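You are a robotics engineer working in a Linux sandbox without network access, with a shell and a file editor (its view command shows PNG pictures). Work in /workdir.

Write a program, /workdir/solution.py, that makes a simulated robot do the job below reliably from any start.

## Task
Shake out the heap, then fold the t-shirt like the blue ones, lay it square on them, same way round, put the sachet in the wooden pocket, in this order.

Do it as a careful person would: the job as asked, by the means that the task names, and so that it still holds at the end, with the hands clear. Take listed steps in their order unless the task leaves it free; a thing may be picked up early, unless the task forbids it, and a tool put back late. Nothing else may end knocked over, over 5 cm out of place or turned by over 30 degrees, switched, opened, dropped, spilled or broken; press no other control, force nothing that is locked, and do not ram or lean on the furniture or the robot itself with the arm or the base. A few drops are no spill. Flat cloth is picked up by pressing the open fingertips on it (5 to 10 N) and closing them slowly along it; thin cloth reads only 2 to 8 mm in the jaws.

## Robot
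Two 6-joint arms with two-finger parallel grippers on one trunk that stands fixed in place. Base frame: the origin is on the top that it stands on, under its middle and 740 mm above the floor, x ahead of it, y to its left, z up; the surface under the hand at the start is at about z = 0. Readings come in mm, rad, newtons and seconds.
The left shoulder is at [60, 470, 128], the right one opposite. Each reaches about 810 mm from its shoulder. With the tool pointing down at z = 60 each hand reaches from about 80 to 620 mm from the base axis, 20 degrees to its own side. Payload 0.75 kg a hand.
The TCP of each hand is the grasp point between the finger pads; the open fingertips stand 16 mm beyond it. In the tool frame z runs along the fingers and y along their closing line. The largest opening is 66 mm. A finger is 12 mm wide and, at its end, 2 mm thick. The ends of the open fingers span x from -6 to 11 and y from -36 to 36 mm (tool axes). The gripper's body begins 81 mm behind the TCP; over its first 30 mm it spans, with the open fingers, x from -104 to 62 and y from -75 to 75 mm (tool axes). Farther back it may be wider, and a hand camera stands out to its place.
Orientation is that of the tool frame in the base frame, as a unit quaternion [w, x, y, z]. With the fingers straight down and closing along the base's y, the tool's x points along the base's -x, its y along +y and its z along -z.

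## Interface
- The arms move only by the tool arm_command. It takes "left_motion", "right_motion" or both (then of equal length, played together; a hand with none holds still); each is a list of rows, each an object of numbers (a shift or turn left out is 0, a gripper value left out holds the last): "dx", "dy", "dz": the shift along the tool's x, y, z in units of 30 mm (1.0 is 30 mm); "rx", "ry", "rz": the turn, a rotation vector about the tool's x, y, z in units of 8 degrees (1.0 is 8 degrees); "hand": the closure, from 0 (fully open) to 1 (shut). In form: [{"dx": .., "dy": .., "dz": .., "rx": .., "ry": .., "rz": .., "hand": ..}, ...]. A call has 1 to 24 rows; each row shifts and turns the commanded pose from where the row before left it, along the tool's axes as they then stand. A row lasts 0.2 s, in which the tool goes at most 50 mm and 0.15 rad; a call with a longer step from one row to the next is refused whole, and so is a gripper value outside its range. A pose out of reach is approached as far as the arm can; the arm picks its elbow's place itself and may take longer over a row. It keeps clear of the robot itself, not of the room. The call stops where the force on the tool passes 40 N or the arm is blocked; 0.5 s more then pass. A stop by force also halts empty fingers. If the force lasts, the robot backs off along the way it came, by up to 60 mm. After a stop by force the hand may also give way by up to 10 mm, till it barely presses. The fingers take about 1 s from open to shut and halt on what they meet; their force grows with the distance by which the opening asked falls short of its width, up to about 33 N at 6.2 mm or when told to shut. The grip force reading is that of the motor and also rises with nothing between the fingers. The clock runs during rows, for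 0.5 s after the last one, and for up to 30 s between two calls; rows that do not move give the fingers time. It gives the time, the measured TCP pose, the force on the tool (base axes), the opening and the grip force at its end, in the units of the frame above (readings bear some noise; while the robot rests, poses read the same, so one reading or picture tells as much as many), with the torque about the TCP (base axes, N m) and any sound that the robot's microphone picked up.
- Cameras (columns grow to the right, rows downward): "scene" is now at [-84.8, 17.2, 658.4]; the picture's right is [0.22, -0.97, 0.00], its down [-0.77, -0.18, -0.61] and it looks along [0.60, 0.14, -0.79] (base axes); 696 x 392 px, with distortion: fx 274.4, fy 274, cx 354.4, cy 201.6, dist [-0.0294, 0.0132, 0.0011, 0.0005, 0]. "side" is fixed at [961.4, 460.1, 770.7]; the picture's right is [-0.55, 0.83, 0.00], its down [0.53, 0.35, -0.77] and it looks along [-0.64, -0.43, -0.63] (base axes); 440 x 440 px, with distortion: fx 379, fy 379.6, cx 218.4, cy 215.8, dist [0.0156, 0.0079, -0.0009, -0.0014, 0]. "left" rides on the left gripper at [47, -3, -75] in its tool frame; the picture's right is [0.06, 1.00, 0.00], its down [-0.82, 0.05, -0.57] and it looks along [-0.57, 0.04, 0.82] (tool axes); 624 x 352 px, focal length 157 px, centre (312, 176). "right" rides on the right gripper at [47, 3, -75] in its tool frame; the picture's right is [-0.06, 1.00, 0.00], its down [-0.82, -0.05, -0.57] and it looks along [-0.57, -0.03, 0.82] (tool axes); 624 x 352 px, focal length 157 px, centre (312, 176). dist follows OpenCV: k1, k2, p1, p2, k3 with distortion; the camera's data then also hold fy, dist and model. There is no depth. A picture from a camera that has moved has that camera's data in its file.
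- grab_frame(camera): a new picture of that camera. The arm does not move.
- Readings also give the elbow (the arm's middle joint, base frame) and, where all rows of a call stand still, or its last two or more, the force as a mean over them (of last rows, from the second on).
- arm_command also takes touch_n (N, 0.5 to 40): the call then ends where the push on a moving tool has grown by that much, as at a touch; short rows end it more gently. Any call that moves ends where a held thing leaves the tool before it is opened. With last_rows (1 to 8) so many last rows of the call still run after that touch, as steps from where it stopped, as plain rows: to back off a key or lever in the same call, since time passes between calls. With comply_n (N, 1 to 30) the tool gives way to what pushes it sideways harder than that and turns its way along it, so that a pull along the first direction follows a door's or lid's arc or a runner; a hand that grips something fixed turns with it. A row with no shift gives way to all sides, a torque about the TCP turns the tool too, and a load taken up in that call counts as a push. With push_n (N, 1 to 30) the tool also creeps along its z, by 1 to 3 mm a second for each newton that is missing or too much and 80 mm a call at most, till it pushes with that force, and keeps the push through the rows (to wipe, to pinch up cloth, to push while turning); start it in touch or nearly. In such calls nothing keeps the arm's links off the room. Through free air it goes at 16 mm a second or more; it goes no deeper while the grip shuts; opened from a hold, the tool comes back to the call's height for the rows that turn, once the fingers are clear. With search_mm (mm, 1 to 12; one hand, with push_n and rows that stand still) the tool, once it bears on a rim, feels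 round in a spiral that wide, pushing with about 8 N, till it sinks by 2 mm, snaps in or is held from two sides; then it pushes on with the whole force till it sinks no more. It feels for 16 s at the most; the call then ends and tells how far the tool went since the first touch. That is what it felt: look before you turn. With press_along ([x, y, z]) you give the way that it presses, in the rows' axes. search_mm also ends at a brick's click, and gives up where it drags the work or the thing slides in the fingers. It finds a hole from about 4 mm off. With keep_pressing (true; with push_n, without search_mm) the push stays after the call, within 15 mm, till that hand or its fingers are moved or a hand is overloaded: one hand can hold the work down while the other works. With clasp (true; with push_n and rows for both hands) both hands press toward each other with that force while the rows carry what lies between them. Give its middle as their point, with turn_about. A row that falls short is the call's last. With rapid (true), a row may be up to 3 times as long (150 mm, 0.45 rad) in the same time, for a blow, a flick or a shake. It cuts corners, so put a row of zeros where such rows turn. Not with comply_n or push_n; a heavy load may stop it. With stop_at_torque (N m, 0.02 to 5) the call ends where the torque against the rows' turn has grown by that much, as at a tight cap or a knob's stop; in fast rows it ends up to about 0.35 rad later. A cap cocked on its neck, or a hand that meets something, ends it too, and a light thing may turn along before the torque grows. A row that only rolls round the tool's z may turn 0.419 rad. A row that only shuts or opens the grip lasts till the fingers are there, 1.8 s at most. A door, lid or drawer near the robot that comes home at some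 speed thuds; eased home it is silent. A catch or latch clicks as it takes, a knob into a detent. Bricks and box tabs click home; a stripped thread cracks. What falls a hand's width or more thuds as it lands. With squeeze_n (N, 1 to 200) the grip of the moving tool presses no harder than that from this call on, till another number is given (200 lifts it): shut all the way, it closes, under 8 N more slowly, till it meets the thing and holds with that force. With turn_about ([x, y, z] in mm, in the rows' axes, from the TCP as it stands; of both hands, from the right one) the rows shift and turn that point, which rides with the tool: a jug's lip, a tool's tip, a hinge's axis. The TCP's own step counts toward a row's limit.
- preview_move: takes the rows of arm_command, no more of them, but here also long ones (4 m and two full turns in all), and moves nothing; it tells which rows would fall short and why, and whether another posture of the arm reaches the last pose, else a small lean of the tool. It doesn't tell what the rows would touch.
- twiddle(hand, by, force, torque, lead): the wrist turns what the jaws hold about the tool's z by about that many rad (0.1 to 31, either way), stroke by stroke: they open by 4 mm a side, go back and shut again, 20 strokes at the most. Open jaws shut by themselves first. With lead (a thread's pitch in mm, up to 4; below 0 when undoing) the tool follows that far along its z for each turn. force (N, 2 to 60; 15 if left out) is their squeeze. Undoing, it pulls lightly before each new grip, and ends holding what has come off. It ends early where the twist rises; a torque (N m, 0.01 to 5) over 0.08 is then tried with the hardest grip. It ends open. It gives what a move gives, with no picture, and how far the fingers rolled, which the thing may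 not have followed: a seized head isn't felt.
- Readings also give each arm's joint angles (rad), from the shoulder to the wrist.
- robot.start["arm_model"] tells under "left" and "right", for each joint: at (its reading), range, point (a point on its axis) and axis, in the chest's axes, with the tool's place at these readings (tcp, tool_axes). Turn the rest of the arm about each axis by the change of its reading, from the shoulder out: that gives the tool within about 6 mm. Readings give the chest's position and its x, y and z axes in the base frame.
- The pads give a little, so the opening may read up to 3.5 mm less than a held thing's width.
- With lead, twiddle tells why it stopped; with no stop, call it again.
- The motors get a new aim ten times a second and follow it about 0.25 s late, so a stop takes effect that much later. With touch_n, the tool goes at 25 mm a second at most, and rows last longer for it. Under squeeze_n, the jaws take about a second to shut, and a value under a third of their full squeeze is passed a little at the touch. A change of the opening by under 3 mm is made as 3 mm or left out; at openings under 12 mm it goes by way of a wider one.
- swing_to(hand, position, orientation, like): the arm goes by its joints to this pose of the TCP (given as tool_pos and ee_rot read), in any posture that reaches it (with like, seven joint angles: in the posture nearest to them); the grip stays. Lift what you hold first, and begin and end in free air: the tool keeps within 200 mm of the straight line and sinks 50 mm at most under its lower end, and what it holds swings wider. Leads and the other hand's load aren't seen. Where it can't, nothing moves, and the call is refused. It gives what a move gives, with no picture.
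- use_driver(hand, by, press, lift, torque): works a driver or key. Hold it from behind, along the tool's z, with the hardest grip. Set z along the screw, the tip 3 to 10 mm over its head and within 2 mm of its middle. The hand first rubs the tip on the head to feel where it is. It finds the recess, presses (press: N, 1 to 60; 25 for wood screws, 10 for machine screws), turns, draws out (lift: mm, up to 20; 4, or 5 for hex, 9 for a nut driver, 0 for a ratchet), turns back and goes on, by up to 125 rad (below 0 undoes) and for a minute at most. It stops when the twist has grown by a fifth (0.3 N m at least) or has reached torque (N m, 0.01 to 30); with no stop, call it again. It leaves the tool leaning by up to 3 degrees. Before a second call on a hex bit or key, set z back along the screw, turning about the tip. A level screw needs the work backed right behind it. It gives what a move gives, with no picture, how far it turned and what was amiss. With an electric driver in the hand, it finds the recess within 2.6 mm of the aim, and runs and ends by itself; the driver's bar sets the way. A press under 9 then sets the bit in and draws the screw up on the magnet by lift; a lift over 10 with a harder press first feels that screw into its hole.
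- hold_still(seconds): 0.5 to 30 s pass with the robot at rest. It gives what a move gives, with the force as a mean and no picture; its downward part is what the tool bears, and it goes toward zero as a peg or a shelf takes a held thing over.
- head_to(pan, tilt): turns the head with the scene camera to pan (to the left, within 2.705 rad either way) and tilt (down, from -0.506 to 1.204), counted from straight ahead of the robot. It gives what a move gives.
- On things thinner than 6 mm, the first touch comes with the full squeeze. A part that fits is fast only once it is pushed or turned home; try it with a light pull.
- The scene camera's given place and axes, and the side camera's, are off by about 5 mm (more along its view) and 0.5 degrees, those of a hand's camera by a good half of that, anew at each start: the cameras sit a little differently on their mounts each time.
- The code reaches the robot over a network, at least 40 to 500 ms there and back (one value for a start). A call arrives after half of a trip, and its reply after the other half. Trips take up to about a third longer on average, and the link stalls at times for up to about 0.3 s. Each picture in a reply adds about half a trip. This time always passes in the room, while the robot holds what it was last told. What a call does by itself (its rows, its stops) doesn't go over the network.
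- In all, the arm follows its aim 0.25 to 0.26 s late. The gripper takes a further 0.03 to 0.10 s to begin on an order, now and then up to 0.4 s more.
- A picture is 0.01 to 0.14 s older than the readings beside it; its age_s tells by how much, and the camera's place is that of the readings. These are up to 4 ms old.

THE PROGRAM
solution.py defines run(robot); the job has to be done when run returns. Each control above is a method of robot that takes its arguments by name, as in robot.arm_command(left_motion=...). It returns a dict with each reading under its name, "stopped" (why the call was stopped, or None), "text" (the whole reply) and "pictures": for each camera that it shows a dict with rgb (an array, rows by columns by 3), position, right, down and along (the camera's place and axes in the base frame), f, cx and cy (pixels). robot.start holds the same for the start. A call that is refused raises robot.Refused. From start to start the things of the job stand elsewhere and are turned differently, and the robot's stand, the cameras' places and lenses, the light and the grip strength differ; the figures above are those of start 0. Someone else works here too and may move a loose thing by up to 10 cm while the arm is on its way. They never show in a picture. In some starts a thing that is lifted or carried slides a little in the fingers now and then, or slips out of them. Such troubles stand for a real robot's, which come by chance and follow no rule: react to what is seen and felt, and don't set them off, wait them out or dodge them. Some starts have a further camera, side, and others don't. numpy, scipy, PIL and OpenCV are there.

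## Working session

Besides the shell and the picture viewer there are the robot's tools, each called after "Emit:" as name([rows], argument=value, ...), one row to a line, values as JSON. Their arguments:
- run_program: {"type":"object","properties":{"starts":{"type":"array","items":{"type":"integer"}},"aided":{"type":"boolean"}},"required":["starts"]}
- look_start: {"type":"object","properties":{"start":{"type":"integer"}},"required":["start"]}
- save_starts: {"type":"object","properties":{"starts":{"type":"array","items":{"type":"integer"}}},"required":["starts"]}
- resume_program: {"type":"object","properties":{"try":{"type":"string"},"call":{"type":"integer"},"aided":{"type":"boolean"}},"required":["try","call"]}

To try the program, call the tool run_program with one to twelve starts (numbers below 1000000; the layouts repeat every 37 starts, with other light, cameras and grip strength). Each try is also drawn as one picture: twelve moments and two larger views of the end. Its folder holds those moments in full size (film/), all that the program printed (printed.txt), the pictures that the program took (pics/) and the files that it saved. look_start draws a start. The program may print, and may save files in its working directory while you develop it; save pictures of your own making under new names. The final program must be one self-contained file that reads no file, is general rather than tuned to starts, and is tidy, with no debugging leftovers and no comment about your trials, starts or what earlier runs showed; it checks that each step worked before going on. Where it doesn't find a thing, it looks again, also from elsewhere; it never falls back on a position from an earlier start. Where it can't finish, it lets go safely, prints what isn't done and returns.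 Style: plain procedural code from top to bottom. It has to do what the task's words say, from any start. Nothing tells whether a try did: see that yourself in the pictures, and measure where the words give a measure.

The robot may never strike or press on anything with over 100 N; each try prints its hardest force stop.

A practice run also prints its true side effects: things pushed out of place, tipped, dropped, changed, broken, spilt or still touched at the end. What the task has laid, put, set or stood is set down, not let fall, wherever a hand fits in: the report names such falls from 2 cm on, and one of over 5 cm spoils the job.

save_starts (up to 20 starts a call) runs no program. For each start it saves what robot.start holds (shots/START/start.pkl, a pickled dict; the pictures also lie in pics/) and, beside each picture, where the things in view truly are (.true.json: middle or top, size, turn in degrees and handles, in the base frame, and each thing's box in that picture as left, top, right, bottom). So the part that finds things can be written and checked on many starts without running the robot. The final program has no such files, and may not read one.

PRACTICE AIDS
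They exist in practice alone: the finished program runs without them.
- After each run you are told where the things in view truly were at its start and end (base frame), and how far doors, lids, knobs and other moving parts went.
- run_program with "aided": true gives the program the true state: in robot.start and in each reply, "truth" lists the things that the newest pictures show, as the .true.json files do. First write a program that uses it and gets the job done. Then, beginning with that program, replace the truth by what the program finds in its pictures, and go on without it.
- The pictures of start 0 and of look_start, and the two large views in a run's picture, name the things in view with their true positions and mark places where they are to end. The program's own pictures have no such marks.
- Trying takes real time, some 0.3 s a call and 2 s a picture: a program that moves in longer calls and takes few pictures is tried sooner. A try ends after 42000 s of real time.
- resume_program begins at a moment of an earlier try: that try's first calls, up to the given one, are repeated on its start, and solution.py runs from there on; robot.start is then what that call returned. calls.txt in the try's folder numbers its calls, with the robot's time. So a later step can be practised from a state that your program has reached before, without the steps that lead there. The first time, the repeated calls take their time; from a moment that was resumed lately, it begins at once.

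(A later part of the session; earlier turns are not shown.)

```bash
cd /workdir; ls; ls dev; ls runs | tr '\n' ' '; for f in dev/sheet.py dev/packs.py dev/strips.py dev/lays.py dev/fin.py dev/seq.py dev/tv.py; do echo "== $f"; cat $f; done
```

```text
__pycache__
build.sh
dev
pics
runs
shots
solution.py
src
src_C
start0
view
base2.py
base3.py
base4.py
chkp.py
cm.py
col.py
crop.py
dry.py
dry2.py
dry3.py
dry4.py
dry5.py
dry6.py
dry7.py
dryx.py
e1.py
e2.py
e3.py
eb.py
ex.py
exp1.py
fake.py
fin.py
h13.py
job3.py
job4.py
job_s.py
layouts.py
lays.py
lays2.py
lib.py
mk.sh
mont.py
overview.py
packs.py
pin.py
ps.py
run007.py
runner.py
seq.py
sheet.py
strips.py
t1.py
t10.py
t2.py
t3.py
t4.py
t5.py
t6.py
t7.py
t8.py
t9.py
task.py
task2.py
task3.py
task4.py
tv.py
vision.py
vision2.py
zoom.py
002_start1 004_start4 005_start17 006_start15 006_start17 006_start32 006_start4 007_start15 007_start17 007_start20 007_start21 007_start26 007_start27 007_start30 007_start32 007_start4 007_start5 007_start6 007_start9 008_start9 009_start6 010_start15 010_start17 010_start20 010_start21 010_start26 010_start27 010_start30 010_start32 010_start4 010_start5 010_start6 010_start9 011_start26 011_start32 011_start35 011_start5 012_start17 012_start20 012_start21 012_start27 012_start30 012_start4 012_start5 012_start6 013_start17 013_start20 013_start21 013_start27 013_start32 013_start4 013_start5 013_start6 014_start17 014_start20 014_start21 014_start27 014_start32 014_start4 014_start5 014_start6 015_start20 016_start20 017_start20 018_start13 018_start18 018_start25 018_start26 018_start28 018_start3 018_start34 018_start36 018_start46 018_start54 018_start57 018_start64 019_start36 020_start0 020_start10 020_start11 020_start12 020_start14 020_start16 020_start19 020_start2 020_start22 020_start23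 020_start7 020_start8 == dev/sheet.py
"""sheet.py run n1 n2 ... : pictures by number; scene as top view, side cropped on the yellow"""
import sys; sys.path.insert(0,'/workdir/dev')
from tv import *
H=int(os.environ.get('H',340)); b=list(map(float,os.environ.get('B','250,620,-220,150').split(',')))
def tile(f):
    c=load(f); im=c['rgb']
    if 'side' in f or ('scene' in f and os.environ.get('RAW')):
        h=cv2.cvtColor(im,cv2.COLOR_RGB2HSV); m=((h[...,0]>20)&(h[...,0]<36)&(h[...,1]>95)&(h[...,2]>50)).astype(np.uint8); m=cv2.morphologyEx(m,cv2.MORPH_OPEN,np.ones((5,5)))
        n,l,st,ce=cv2.connectedComponentsWithStats(m); k=1+st[1:,4].argmax() if n>1 else 0; x,y,w,hh=st[k,:4]; r=int(max(w,hh)*0.62+10); cx,cy=x+w//2,y+hh//2
        im=cv2.resize(np.pad(im,((r,r),(r,r),(0,0)))[cy:cy+2*r,cx:cx+2*r],(H,H),interpolation=cv2.INTER_CUBIC)
    elif 'scene' in f: im=top(c,float(os.environ.get('Z',5)),(b[0],b[1]),(b[2],b[3]),(b[1]-b[0])/H)[:H]
    else: im=im[:264,90:534]; im=cv2.resize(im,(int(H*444/264),H),interpolation=cv2.INTER_CUBIC)
    im=im[:,:,::-1].copy(); cv2.putText(im,f.split('start')[-1].replace('/pics/',':')[:-4],(4,16),0,0.55,(0,0,255),2); return im
def sheet(fs,out='/workdir/view/m.png',W=1900):
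    rows=[[]]
    for f in fs:
        if f is None:
            if rows[-1]: rows.append([])
            continue
        t=tile(f)
        if sum(x.shape[1] for x in rows[-1])+t.shape[1]>W: rows.append([])
        rows[-1].append(t)
    rows=[np.hstack(r) for r in rows if r]; w=max(r.shape[1] for r in rows)
    cv2.imwrite(out,np.vstack([np.pad(r,((0,0),(0,w-r.shape[1]),(0,0))) for r in rows]))
if __name__=='__main__':
    fs=[]
    for a in sys.argv[1:]:
        if a.startswith('runs'): run=a; fs.append(None)
        else: fs+=glob.glob(f'{run}/pics/{int(a):03d}_*.png')
    sheet(fs)
== dev/packs.py
"""packs.py runs..: the packet (first scene picture after the half fold, or K-th), top view and side crop"""
import sys,re,glob; sys.path.insert(0,'/workdir/dev'); sys.path.insert(0,'/workdir')
from tv import load
import numpy as np, cv2, os, solution as m
from sheet import tile
m.log=lambda *a:None
rows=[]
for r in sys.argv[1:]:
    L=open(r+'/log.txt').read(); g=re.findall(r'strip \[([^\]]*)\]',L)
    if not g: continue
    fr=np.array(g[-1].split(),float)
    fs=sorted(glob.glob(r+'/pics/*_scene.png'))[1:]; cams=[load(f) for f in fs]; m.S['table']=m.find_table(cams[0]); seen=False; got=[]
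    for f,c in zip(fs,cams):
        sh=m.find_shirt(c)
        if sh is None: continue
        P=m.to_frame(m.GRID[sh],fr); ln=np.ptp(P[:,0]); w=np.ptp(P[:,1])
        if ln>390 and w<290: seen=True
        if seen and 170<ln<290 and w<260 and P[:,0].min()<90: got.append((f,c))
    if not got: continue
    f,c=got[int(os.environ.get('K',0))]
    uu,vv=np.meshgrid(np.arange(290,-10,-.65),np.arange(130,-130,-.65),indexing='ij')
    im=cv2.remap(c['rgb'],m.project(c,m.on_level(m.place(np.stack([uu,vv],-1),fr),10)),None,cv2.INTER_CUBIC)[:,:,::-1].copy()
    for v in(-94,94): im[::4,int((130+v)/.65)]=(255,0,0)
    cv2.putText(im,r.split('start')[-1]+':'+os.path.basename(f)[:3],(4,16),0,0.55,(0,0,255),2); rows.append(im)
n=4
while len(rows)%n: rows.append(rows[0]*0)
cv2.imwrite('/workdir/view/m.png',np.vstack([np.hstack(rows[i:i+n]) for i in range(0,len(rows),n)]))
== dev/strips.py
"""strips.py runs..: flat shirt, after waist, strip, packet, in the strip's frame with guide lines"""
import sys,re,glob; sys.path.insert(0,'/workdir/dev'); sys.path.insert(0,'/workdir')
from tv import load
import numpy as np, cv2, os, solution as m
m.log=lambda *a:None
rows=[]
for r in sys.argv[1:]:
    L=open(r+'/log.txt').read(); g=re.findall(r'strip \[([^\]]*)\]',L)
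    if not g: continue
    fr=np.array(g[-1].split(),float)
    fs=sorted(glob.glob(r+'/pics/*_scene.png'))[1:]; cams=[load(f) for f in fs]; m.S['table']=m.find_table(cams[0]); pick={}
    for f,c in zip(fs,cams):
        sh=m.find_shirt(c)
        if sh is None: continue
        P=m.to_frame(m.GRID[sh],fr); ln=np.ptp(P[:,0]); w=np.ptp(P[:,1]); w0=np.ptp(P[P[:,0]<80,1]) if (P[:,0]<80).any() else 0
        k='flat' if ln>390 and w0>270 else 'waist' if ln>390 and w>290 else 'strip' if ln>390 and w<290 else 'packet' if 190<ln<280 and w<250 and abs(P[:,0].max()-425)<25 else None
        if k and not(k=='packet' and k in pick): pick[k]=c
    ims=[]
    for k in os.environ.get('K','strip,packet').split(','):
        u0=170 if k=='packet' else -20; W=250 if k in('flat','waist') else 135
        uu,vv=np.meshgrid(np.arange(450,u0,-1.),np.arange(W,-W,-1.),indexing='ij')
        if k not in pick: ims.append(np.zeros(uu.shape+(3,),np.uint8)); continue
        im=cv2.remap(pick[k]['rgb'],m.project(pick[k],m.on_level(m.place(np.stack([uu,vv],-1),fr),6)),None,cv2.INTER_CUBIC)[:,:,::-1].copy()
        for v in(-94,94): im[::4,W+v]=(255,0,0)
        cv2.putText(im,r.split('start')[-1],(4,16),0,0.55,(0,0,255),2); ims.append(im)
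    w=max(i.shape[1] for i in ims); rows.append(np.vstack([np.pad(i,((0,0),(0,w-i.shape[1]),(0,0))) for i in ims]))
n=int(os.environ.get('N',6))
while len(rows)%n: rows.append(rows[0]*0)
cv2.imwrite('/workdir/view/m.png',np.vstack([np.hstack(rows[i:i+n]) for i in range(0,len(rows),n)]))
== dev/lays.py
"""lays.py runs..: scene top views before / after each lay in the shake out"""
import sys,re,glob; sys.path.insert(0,'/workdir/dev'); sys.path.insert(0,'/workdir')
from tv import *
import solution as m
m.log=lambda *a:None
rows=[]
for r in sys.argv[1:]:
    fs=sorted(glob.glob(r+'/pics/*_scene.png'))[1:]; cams=[load(f) for f in fs]; m.S['table']=m.find_table(cams[0]); row=[]
    for f,c in zip(fs,cams):
        sh=m.find_shirt(c)
        if sh is None: continue
        a=sh.sum()*4
        if a<70000 and not row: continue
        if row and (a<80000 or (m.find_hem(sh)[0]>6)): break
        im=top(c,5,(60,660),(-370,270),600/300)[:,:,::-1].copy(); cv2.putText(im,r[5:8]+':'+r.split('start')[-1]+f' {a//1000}',(4,16),0,0.55,(0,0,255),2); row.append(im)
    rows+=row
n=6
while len(rows)%n: rows.append(rows[0]*0)
cv2.imwrite('/workdir/view/m.png',np.vstack([np.hstack(rows[i:i+n]) for i in range(0,len(rows),n)]))
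== dev/fin.py
"""fin.py runs.. : last scene picture about the pile, as top view on z=70, with side crop"""
import sys,glob,re; sys.path.insert(0,'/workdir/dev')
from tv import *
ims=[]
for r in sys.argv[1:]:
    f=sorted(glob.glob(r+'/pics/*_scene.png'))[-1]; c=load(f)
    t=json.load(open(f"/workdir/shots/{int(r.rstrip('/').split('start')[-1])%37}/pics/000_scene.true.json"))['things']
    p=[x for x in t if x['name']=='linen board'][0]['centre']
    im=top(c,65,(p[0]-140,p[0]+230),(p[1]-185,p[1]+185),370/400)[:400,:400,::-1].copy()
    cv2.putText(im,r.split('/')[-1],(4,16),0,0.55,(0,0,255),2); ims.append(im)
while len(ims)%4: ims.append(ims[0]*0)
cv2.imwrite('/workdir/view/m.png',np.vstack([np.hstack(ims[i:i+4]) for i in range(0,len(ims),4)]))
== dev/seq.py
"""seq.py runs..: packet before the lift + last side pictures"""
import sys; sys.path.insert(0,'/workdir/dev')
from sheet import *
fs=[]
for r in sys.argv[1:]:
    sd=sorted(glob.glob(r+'/pics/*_side.png'))[1:]
    if not sd: print('no side',r); continue
    fs+=[None]+[sd[i] for i in eval(os.environ.get('I','(-6,-5,-4,-3,-2,-1)')) if -i<=len(sd)]
sheet(fs)
== dev/tv.py
"""tv.py [-s size] [-c cams] [-k last] runs... : one row per run; scene pictures as top views"""
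import sys, glob, json, os, argparse, numpy as np, cv2
sys.path.insert(0,'/workdir/dev')
from lib import *
def load(f):
    c=json.load(open(f[:-4]+'.json')); c={k:(np.array(v,float) if isinstance(v,list) else v) for k,v in c.items()}
    c['rgb']=cv2.imread(f)[:,:,::-1].copy(); return c
if __name__=='__main__':
    ap=argparse.ArgumentParser(); ap.add_argument('-s',type=int,default=330); ap.add_argument('-c',default='scene,side'); ap.add_argument('-k',default=':'); ap.add_argument('-o',default='view/m.png'); ap.add_argument('-w',type=int,default=99)
    ap.add_argument('-b',default='20,680,-420,420'); ap.add_argument('--raw',action='store_true'); ap.add_argument('runs',nargs='+'); a=ap.parse_args()
    b=list(map(float,a.b.split(','))); rows=[]
    for r in a.runs:
        fs=[f for f in sorted(glob.glob(f'{r}/pics/*.png')) if '/000_' not in f and f[:-4].split('_')[-1] in a.c.split(',')]
        fs=eval(f'fs[{a.k}]') if ':' in a.k else [fs[int(i)] for i in a.k.split(',') if -len(fs)<=int(i)<len(fs)]
        row=[]
        for f in fs:
            c=load(f); im=top(c,5,(b[0],b[1]),(b[2],b[3]),(b[1]-b[0])/a.s) if 'scene' in f and not a.raw and c['along'][2]<-0.7 else c['rgb']
            im=cv2.resize(im,(int(im.shape[1]*a.s/im.shape[0]),a.s),interpolation=cv2.INTER_AREA)[:,:,::-1].copy()
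            cv2.putText(im,r.rstrip('/').split('start')[-1]+':'+os.path.basename(f)[:3],(4,16),0,0.55,(0,0,255),2); row.append(im)
        for i in range(0,len(row),a.w): rows.append(np.hstack(row[i:i+a.w]))
    if len(rows)>4 and max(r.shape[1] for r in rows)<1000:
        W=max(r.shape[1] for r in rows); k=2000//W; rows=[np.pad(r,((0,0),(0,W-r.shape[1]),(0,0))) for r in rows]; rows=[np.hstack(rows[i:i+k]) for i in range(0,len(rows),k)]
    W=max(r.shape[1] for r in rows)
    cv2.imwrite(a.o,np.vstack([np.pad(r,((0,0),(0,W-r.shape[1]),(0,0))) for r in rows]))
```

```bash
cd /workdir; ls src_C; ls runs/020_start10/pics | tr '\n' ' '; cat runs/020_start10/log.txt | head -200
```

```text
a_head.py
b_vision.py
c_steps.py
x_exp.py
z_dev.py
z_var.py
000_left.json 000_left.png 000_right.json 000_right.png 000_scene.json 000_scene.png 000_side.json 000_side.png 003_scene.json 003_scene.png 004_scene.json 004_scene.png 005_scene.json 005_scene.png 007_left.json 007_left.png 008_right.json 008_right.png 016_left.json 016_left.png 029_scene.json 029_scene.png 031_left.json 031_left.png 032_right.json 032_right.png 043_side.json 043_side.png 049_scene.json 049_scene.png 051_left.json 051_left.png 052_right.json 052_right.png 058_left.json 058_left.png 071_scene.json 071_scene.png 073_left.json 073_left.png 074_right.json 074_right.png 087_scene.json 087_scene.png 089_left.json 089_left.png 090_right.json 090_right.png 097_left.json 097_left.png 103_side.json 103_side.png 105_side.json 105_side.png 108_side.json 108_side.png 111_scene.json 111_scene.png 112_scene.json 112_scene.png 113_scene.json 113_scene.png 115_left.json 115_left.png 120_scene.json 120_scene.png 122_scene.json 122_scene.png 123_scene.json 123_scene.png 124_scene.json 124_scene.png 126_left.json 126_left.png 127_right.json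 127_right.png layout 10 {'HEM_GRIP': (17.0, 17.0, 45.0), 'FLAT_HANG': False, 'CUFF_SHIFT': 8.0, 'SHOULDER_ARC': 165.0, 'PACKET_PITCH': 22.0, 'LAY_SWEEP': 16.0}
== 3.3 shake out None hem 9.6 area 32608.0 print False
      truth {'centre': [489.0, 73.0, 32.0], 'corners': [[383.0, 100.0, 2.0], [576.0, -12.0, 3.0], [597.0, 41.0, 4.0], [421.0, 181.0, 8.0]], 'top_z': 111.0, 'own_corners': [[566.0, 91.0, 1.0], [496.0, 71.0, 1.0], [423.0, 162.0, 1.0], [556.0, 7.0, 1.0]], 'lies_open': 0.2, 'neck': [402.0, 81.0, 5.0]}
   place [165. -55.] room 108
   lag {'left': array([ 0.5, -2.8,  7.3]), 'right': array([-0. ,  2. ,  7.8])} F {'left': np.float64(3.1), 'right': np.float64(2.0)}
[down] t=12.6
    l tip=[415.4 179.2   3. ] err=[ 1.  -2.6  7.4] F=[1.0, -0.7, 2.0] w=35.9 g=0.1
    r tip=[563.1  -9.9   3.2] err=[0.2 3.  8.2] F=[1.0, 2.0, 1.5] w=35.9 g=0.1
[down] t=13.9
    l tip=[ 4.151e+02  1.791e+02 -1.000e-01] err=[ 0.7 -2.7 14. ] F=[-12.4, 10.2, 23.4] w=35.9 g=0.3
    r tip=[ 5.659e+02 -7.400e+00  3.000e-01] err=[ 3.   5.5 19.8] F=[-2.1, -2.2, 8.1] w=35.9 g=0.1
[pinch] t=16.7
    l tip=[410.3 171.   -0.5] err=[ -4.1 -10.8  10.3] F=[-6.7, -2.9, 10.6] w=0.0 g=25.8
    r tip=[ 5.653e+02 -3.200e+00  3.000e-01] err=[ 2.4  9.8 23.3] F=[-1.2, 0.9, 11.5] w=2.3 g=33.4
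   MISSED ['left']
   lag {'left': array([ 1.9, -0.4,  7.4])} F {'left': np.float64(2.0)}
[down] t=21.8
    l tip=[417.1 172.3   3.3] err=[ 2.2 -1.1  7.7] F=[1.3, 0.0, 2.1] w=35.9 g=0.0
[down] t=22.9
    l tip=[ 4.169e+02  1.720e+02 -2.000e-01] err=[ 1.9 -1.4 14.1] F=[-11.0, 11.0, 23.0] w=35.9 g=0.1
[pinch] t=25.6
    l tip=[409.  162.4  -0.6] err=[ -5.9 -10.9  10.7] F=[-7.8, -2.7, 8.2] w=1.6 g=33.2
   frame [492.  -73.4 179.2] width 321 cover 0.825
== 40.3 shake out spread hem 1.8 area 112272.0 print False
      truth {'centre': [290.0, -64.0, 10.0], 'corners': [[160.0, -277.0, 8.0], [484.0, -223.0, 2.0], [494.0, 84.0, 2.0], [165.0, 146.0, 16.0]], 'top_z': 44.0, 'own_corners': [[484.0, -223.0, 2.0], [493.0, 82.0, 13.0], [178.0, 131.0, 8.0], [169.0, -261.0, 13.0]], 'lies_open': 0.73, 'neck': [170.0, -46.0, 2.0]}
   place [120. -55.] room 69
   match left [-4. 14.] miss 0.008
   edge left 6.0
   edge left 1.0
   match right [-4.  4.] miss 0.007
   edge right 7.0
   edge right 0.0
   lag {'left': array([-2.1, -0.9, -8.6]), 'right': array([1.4, 0.6, 6.6])} F {'left': np.float64(0.2), 'right': np.float64(1.8)}
[down] t=47.0
    l tip=[488.8  93.7   5.2] err=[-1.3 -1.2 -0.1] F=[2.4, -2.7, 0.4] w=34.3 g=0.1
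    r tip=[ 476.6 -223.8    0.9] err=[2.1 1.4 7.3] F=[1.6, 1.7, 2.1] w=34.3 g=0.1
[down] t=48.2
    l tip=[491.   91.8   2.3] err=[ 0.9 -3.   9.2] F=[0.7, -0.6, 4.6] w=34.3 g=0.3
    r tip=[ 4.797e+02 -2.219e+02  4.000e-01] err=[ 5.2  3.4 17.1] F=[-0.8, -0.7, 12.1] w=34.3 g=0.3
[down] t=49.4
    l tip=[493.4  89.4   2. ] err=[ 3.2 -5.4 18.6] F=[-0.6, 1.0, 11.0] w=34.3 g=0.6
[pinch] t=52.1
    l tip=[490.   84.4   1.9] err=[12.9  1.7 18.6] F=[7.5, -0.5, 13.7] w=2.3 g=32.8
    r tip=[ 475.8 -212.4    0.8] err=[12.7  0.5 17.4] F=[6.7, -1.3, 15.4] w=2.0 g=33.2
   hem span 151 of 152
   tension -2.6
   frame [ 1.134e+02 -5.640e+01 -1.000e-01] width 315 cover 1.0
== 68.5 shake out hem hem 3.0 area 148324.0 print False
      truth {'centre': [342.0, -52.0, 5.0], 'corners': [[111.0, 96.0, 2.0], [115.0, -199.0, 3.0], [448.0, -289.0, 7.0], [488.0, 108.0, 9.0]], 'top_z': 27.0, 'own_corners': [[125.0, -190.0, 8.0], [114.0, 97.0, 12.0], [415.0, 150.0, 1.0], [456.0, -281.0, 4.0]], 'lies_open': 0.95, 'neck': [545.0, -42.0, 2.0]}
== 68.5 sides waist {'left': array([ 55., 158.]), 'right': array([ 55., 159.])}
      truth {'centre': [342.0, -52.0, 5.0], 'corners': [[111.0, 96.0, 2.0], [115.0, -199.0, 3.0], [448.0, -289.0, 7.0], [488.0, 108.0, 9.0]], 'top_z': 27.0, 'own_corners': [[125.0, -190.0, 8.0], [114.0, 97.0, 12.0], [415.0, 150.0, 1.0], [456.0, -281.0, 4.0]], 'lies_open': 0.95, 'neck': [545.0, -42.0, 2.0]}
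   match left [ 6. 16.] miss 0.021
   edge left 1.0
   match right [12. -6.] miss 0.014
   edge right 0.0
   lag {'left': array([ 3.5, -0.9,  7.3]), 'right': array([0.8, 3.5, 6.6])} F {'left': np.float64(2.0), 'right': np.float64(3.5)}
[down] t=75.2
    l tip=[175.  116.4   2.5] err=[ 4.2 -1.2 10.8] F=[0.2, 4.6, 20.9] w=25.0 g=2.5
    r tip=[ 180.1 -219.4    0.7] err=[1.4 3.8 7.4] F=[-0.8, -3.2, 15.4] w=24.2 g=0.8
[pinch] t=78.1
    l tip=[175.  113.3   1.1] err=[4.2 8.4 8.1] F=[-2.6, 20.8, 18.9] w=0.0 g=25.5
    r tip=[ 1.809e+02 -2.096e+02  1.000e-01] err=[2.2 1.8 6.8] F=[-1.7, -6.4, 11.6] w=2.0 g=32.8
   MISSED ['left']
   match left [ 6. 10.] miss 0.027
   edge left -1.0
   lag {'left': array([ 2.5, -0.9,  6.3])} F {'left': np.float64(2.0)}
[down] t=83.0
    l tip=[175.2 103.    3. ] err=[ 3.5 -3.1 11. ] F=[-0.1, 1.6, 15.5] w=23.4 g=0.1
[pinch] t=85.5
    l tip=[175.6  92.4   3.6] err=[ 3.8 -1.3 11.6] F=[-0.3, 7.5, 13.6] w=1.6 g=33.2
   fold left [ 55. 138.] [ 55. 138.] 40
   fold right [ 55. 143.] [ 55. 143.] 35
== 100.1 sides waist {'left': array([55., 93.]), 'right': array([55., 96.])}
      truth {'centre': [331.0, -53.0, 7.0], 'corners': [[110.0, -144.0, 13.0], [403.0, -270.0, 9.0], [544.0, 8.0, 11.0], [388.0, 149.0, 6.0]], 'top_z': 28.0, 'own_corners': [[124.0, -89.0, 4.0], [112.0, -14.0, 13.0], [400.0, 142.0, 10.0], [413.0, -265.0, 7.0]], 'lies_open': 0.73, 'neck': [536.0, -39.0, 4.0]}
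== 100.1 sides cuff {'left': array([259., 196.]), 'right': array([277., 216.])}
      truth {'centre': [331.0, -53.0, 7.0], 'corners': [[110.0, -144.0, 13.0], [403.0, -270.0, 9.0], [544.0, 8.0, 11.0], [388.0, 149.0, 6.0]], 'top_z': 28.0, 'own_corners': [[124.0, -89.0, 4.0], [112.0, -14.0, 13.0], [400.0, 142.0, 10.0], [413.0, -265.0, 7.0]], 'lies_open': 0.73, 'neck': [536.0, -39.0, 4.0]}
   match left [ 0. 10.] miss 0.02
   edge left 1.0
   match right [2. 2.] miss 0.01
   edge right -4.0
   lag {'left': array([1.2, 0.3, 3.3]), 'right': array([1.7, 0.2, 5.1])} F {'left': np.float64(1.2), 'right': np.float64(0.8)}
[down] t=106.7
    l tip=[372.7 146.5   2.2] err=[ 1.8 -0.4  7.5] F=[0.4, -0.2, 5.2] w=27.3 g=0.2
    r tip=[ 390.2 -261.1    1.4] err=[1.6 2.  7.7] F=[-0.4, -0.6, 7.0] w=26.9 g=0.2
[down] t=107.7
    l tip=[372.6 146.    2.2] err=[ 1.7 -0.8 14.4] F=[-3.6, 4.8, 22.2] w=28.1 g=2.1
[pinch] t=110.7
    l tip=[374.5 132.4   2. ] err=[ 3.7 -0.2 11.7] F=[-2.4, 5.2, 8.4] w=1.6 g=32.9
    r tip=[ 389.8 -250.1    1. ] err=[ 1.2 -0.7  7.8] F=[-3.9, -4.0, 5.9] w=2.0 g=33.3
   fold left [259. 179.] [276. 206.] -32
   fold right [277. 194.] [310. 212.] -38
== 128.7 sides cuff {'left': array([254.,  99.]), 'right': array([284.,  89.])}
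      truth {'centre': [333.0, -48.0, 8.0], 'corners': [[100.0, 35.0, 7.0], [110.0, -142.0, 13.0], [520.0, -136.0, 10.0], [542.0, 10.0, 2.0]], 'top_z': 33.0, 'own_corners': [[124.0, -89.0, 5.0], [112.0, -14.0, 13.0], [390.0, -71.0, 13.0], [441.0, -3.0, 29.0]], 'lies_open': 0.53, 'neck': [535.0, -41.0, 2.0]}
== 128.7 strip [113.4 -56.2   0.7] (np.float64(-16.84994715216251), np.float64(431.18932119765617)) [(20, 88, 94), (60, 92, 96), (100, 95, 96), (140, 98, 95), (180, 98, 96), (220, 98, 94), (260, 95, 95), (300, 95, 93), (340, 90, 94), (380, 83, 92)]
      truth {'centre': [333.0, -48.0, 8.0], 'corners': [[100.0, 35.0, 7.0], [110.0, -142.0, 13.0], [520.0, -136.0, 10.0], [542.0, 10.0, 2.0]], 'top_z': 33.0, 'own_corners': [[124.0, -89.0, 5.0], [112.0, -14.0, 13.0], [390.0, -71.0, 13.0], [441.0, -3.0, 29.0]], 'lies_open': 0.53, 'neck': [535.0, -41.0, 2.0]}
   corner left 423 83
   corner right 414 92
   match left [-2. 10.] miss 0.021
   edge left -3.0
   edge left 6.0
   match right [-4.  4.] miss 0.015
   edge right 0.0
   edge right 0.0
   lag {'left': array([-0.8,  0.9,  5.3]), 'right': array([ 0.5, -0.2,  4.2])} F {'left': np.float64(1.6), 'right': np.float64(1.7)}
[down] t=135.3
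    l tip=[524.9  32.4   6.2] err=[ 1.5 -0.1  8.3] F=[0.3, 0.3, 4.8] w=39.4 g=0.1
    r tip=[ 507.  -133.7    7.1] err=[0.8 0.2 8.2] F=[1.7, 0.3, 2.3] w=39.8 g=0.0
[down] t=136.4
    l tip=[526.4  31.8   6. ] err=[ 3.  -0.7 18.6] F=[-5.9, 7.0, 14.4] w=39.0 g=0.1
    r tip=[ 507.7 -133.4    5.1] err=[ 1.4  0.5 18. ] F=[-6.1, -8.0, 19.7] w=39.0 g=0.2
[pinch] t=138.6
    l tip=[535.5  39.4   1.7] err=[28.9 21.4 16.1] F=[12.8, 7.0, 12.9] w=0.0 g=26.1
    r tip=[ 499.5 -121.2    2.6] err=[ 9.8 -0.9 16. ] F=[7.7, -0.1, 12.5] w=3.1 g=33.1
   MISSED ['left']
   match left [-6. 10.] miss 0.04
   edge left -3.0
   edge left 6.0
   lag {'left': array([1.5, 0.7, 8.2])} F {'left': np.float64(1.8)}
[down] t=143.6
    l tip=[516.9  30.5   3.5] err=[ 2.4  0.  10.8] F=[-0.2, 2.3, 5.5] w=37.8 g=0.1
[down] t=144.7
    l tip=[517.1  30.4   3.4] err=[ 2.7 -0.  20. ] F=[-5.4, 7.0, 17.3] w=37.8 g=0.0
[pinch] t=146.9
    l tip=[511.1  19.3   3.3] err=[13.1  3.  20. ] F=[9.1, -2.4, 14.7] w=2.7 g=33.2
   hem -14 drag 60 {'left': array([396.,  60.]), 'right': array([383., -73.])}
[landed] t=155.1
    l tip=[182.1  22.8  21.3] err=[2.3 0.4 7.3] F=[-0.1, -0.3, 2.8] w=2.3 g=32.9
    r tip=[ 183.2 -132.    21.9] err=[1.6 2.3 7.9] F=[1.1, -0.7, 2.9] w=2.7 g=33.1
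== 163.8 packet [228. 232.] [ 22. 257.]
      truth {'centre': [263.0, -46.0, 16.0], 'corners': [[158.0, 49.0, 8.0], [158.0, -135.0, 21.0], [351.0, -139.0, 17.0], [360.0, 51.0, 9.0]], 'top_z': 43.0, 'own_corners': [[174.0, -78.0, 4.0], [170.0, -4.0, 10.0], [300.0, -17.0, 5.0], [255.0, -97.0, 9.0]], 'lies_open': 0.28, 'neck': [143.0, -42.0, 2.0]}
   work place (np.float64(13.362202234582668), array([170., 230., -10.]))
== 163.8 board [313.4 338.5  10.5] goal [170. 230. -10.]
      truth {'centre': [263.0, -46.0, 16.0], 'corners': [[158.0, 49.0, 8.0], [158.0, -135.0, 21.0], [351.0, -139.0, 17.0], [360.0, 51.0, 9.0]], 'top_z': 43.0, 'own_corners': [[174.0, -78.0, 4.0], [170.0, -4.0, 10.0], [300.0, -17.0, 5.0], [255.0, -97.0, 9.0]], 'lies_open': 0.28, 'neck': [143.0, -42.0, 2.0]}
       [{'centre': [498.0, -373.0, 11.0], 'yaw': -15.0, 'tilt': 0}, {'top': [318.0, 344.0, 8.0], 'yaw': 100.0}, {'centre': [493.0, 373.0, 39.0], 'yaw': 101.0, 'tilt': 0}, {'centre': [489.0, 371.0, 18.0], 'yaw': 100.0, 'tilt': 0}]
   board [313.4 338.5  10.5] by hand [308.9 347.5  12. ]
[wall] t=172.6
    l tip=[318.4 286.2  12.1] err=[ 2.  -0.7  5.4] F=[-2.0, 1.2, 1.5] w=5.9 g=33.4
   at [164.22660399 227.86169789  -9.42998975] goal [170. 230. -10.]
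== 179.1 board [164.3 227.8  -9.5] goal [170. 230. -10.]
      truth {'centre': [263.0, -46.0, 16.0], 'corners': [[158.0, 49.0, 8.0], [158.0, -135.0, 21.0], [351.0, -139.0, 17.0], [360.0, 51.0, 9.0]], 'top_z': 43.0, 'own_corners': [[174.0, -78.0, 4.0], [170.0, -4.0, 10.0], [300.0, -17.0, 5.0], [255.0, -97.0, 9.0]], 'lies_open': 0.28, 'neck': [143.0, -42.0, 2.0]}
       [{'centre': [498.0, -373.0, 11.0], 'yaw': -15.0, 'tilt': 0}, {'top': [168.0, 233.0, 8.0], 'yaw': 81.0}, {'centre': [343.0, 201.0, 39.0], 'yaw': 81.0, 'tilt': 0}, {'centre': [342.0, 213.0, 18.0], 'yaw': 80.0, 'tilt': 0}]
   corner left 41 95
   corner right 40 97
   match left [20. 26.] miss 0.026
   edge left 3.0
   edge left -3.0
   match right [14.  0.] miss 0.027
   edge right 1.0
   edge right -3.0
   lag {'left': array([ 0.1, -0.6,  6.1]), 'right': array([0.2, 2.7, 7.3])} F {'left': np.float64(2.7), 'right': np.float64(1.4)}
Traceback (most recent call last):
  File "solution.py", line 1474, in run
    try: _run(robot); log('end',S['reading']['time_s'])
         ~~~~^^^^^^^
  File "solution.py", line 1414, in run
    if not fold_onto_pile():
           ~~~~~~~~~~~~~~^^
  File "solution.py", line 1308, in fold_onto_pile
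    hold = lift_corners(frame)
  File "solution.py", line 1235, in lift_corners
    pinched = pinch_edges(shirt, end_corners(shirt, frame, -1, PACKET_GRIP), PACKET_PITCH + steeper, near_tilts(frame), 5., 0.5)
  File "solution.py", line 812, in pinch_edges
    press_and_shut(grips, surface)
    ~~~~~~~~~~~~~~^^^^^^^^^^^^^^^^
  File "solution.py", line 767, in press_and_shut
    play(route(ways, 9))
    ~~~~^^^^^^^^^^^^^^^^
  File "solution.py", line 1467, in play
    if S['reading']['time_s']>S.get('cap',CAP): raise TimeUp
                                                ^^^^^^^^^^^^
<run_path>.TimeUp
```

```bash
cd /workdir; python3 dev/packs.py runs/020_start{0,2,7,8,10,11,12,14,16,19,22,23}; cp view/m.png view/packs020.png; cat runs/020_start10/printed.txt | tail -30
```

```text
(no output)
```

View /workdir/view/packs020.png

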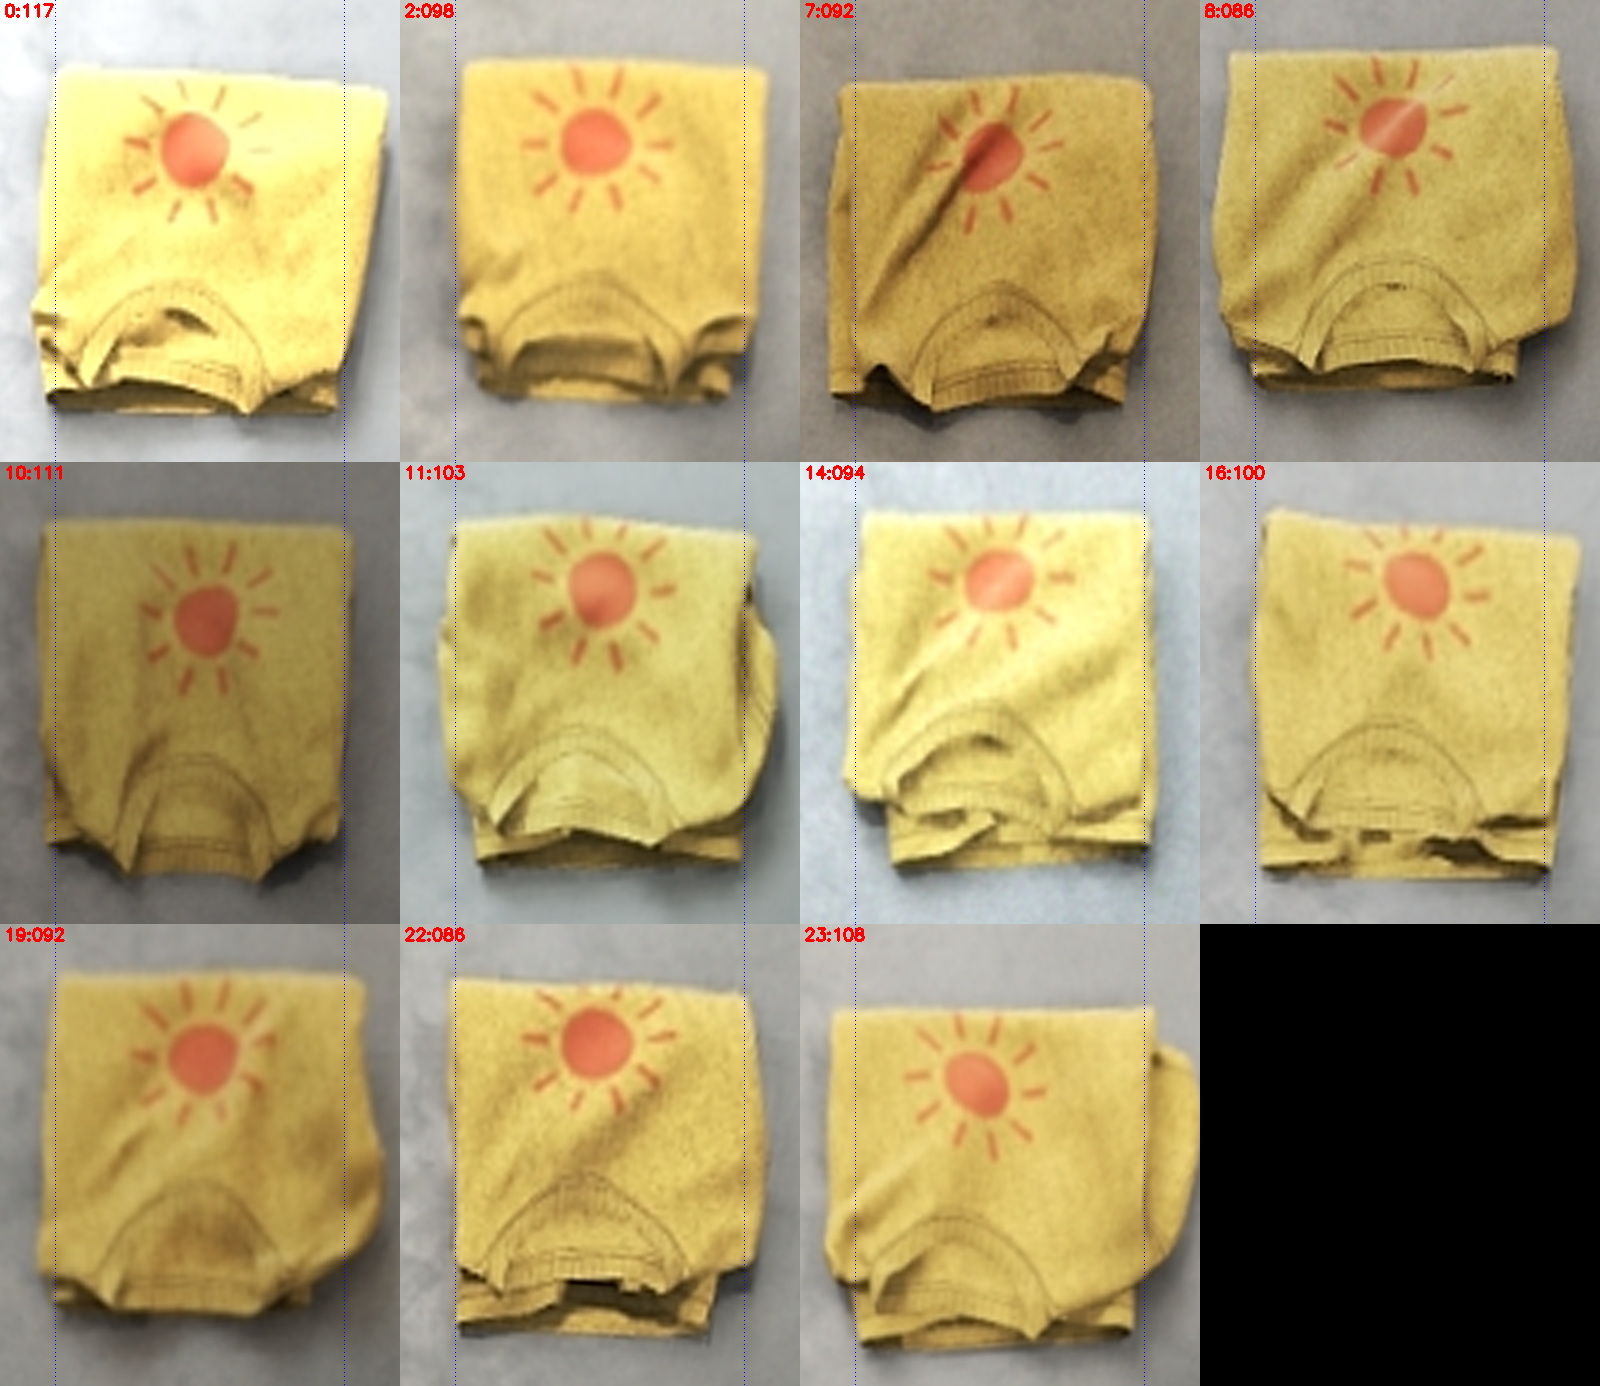

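```bash
cd /workdir; K=flat,waist,strip N=4 python3 dev/strips.py runs/020_start{8,11,19,23}; cp view/m.png view/a.png; K=strip N=6 python3 dev/strips.py runs/020_start{0,2,7,8,10,11,12,14,16,19,22,23}; cp view/m.png view/b.png; grep -h "fold \|sides cuff" runs/020_start{8,11,19,23}/log.txt
```

```text
   fold left [ 55. 141.] [ 55. 141.] 37
   fold right [ 55. 142.] [ 55. 142.] 36
== 81.5 sides cuff {'left': array([251., 196.]), 'right': array([285., 192.])}
   fold left [251. 173.] [267. 176.] -2
   fold right [285. 172.] [280. 174.] 0
== 105.1 sides cuff {'left': array([276., 102.]), 'right': array([259., 105.])}
   fold left [ 55. 143.] [ 55. 143.] 35
   fold right [ 55. 142.] [ 55. 142.] 36
== 101.0 sides cuff {'left': array([271., 208.]), 'right': array([253., 189.])}
   fold left [271. 189.] [273. 191.] -17
   fold right [253. 165.] [253. 165.] 9
== 124.7 sides cuff {'left': array([263.,  83.]), 'right': array([276., 112.])}
   fold left [ 55. 144.] [ 55. 144.] 34
   fold right [ 55. 145.] [ 55. 145.] 33
== 98.0 sides cuff {'left': array([265., 221.]), 'right': array([278., 195.])}
   fold left [265. 201.] [293. 212.] -38
   fold right [278. 175.] [299. 181.] -7
== 126.6 sides cuff {'left': array([325.,  92.]), 'right': array([258., 100.])}
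   fold left [ 55. 143.] [ 55. 143.] 35
   fold right [ 55. 144.] [ 55. 144.] 34
== 107.4 sides cuff {'left': array([262., 215.]), 'right': array([248., 189.])}
   fold left [262. 193.] [288. 215.] -41
   fold right [248. 161.] [248. 161.] 13
== 146.4 sides cuff {'left': array([240.,  90.]), 'right': array([265., 116.])}
```

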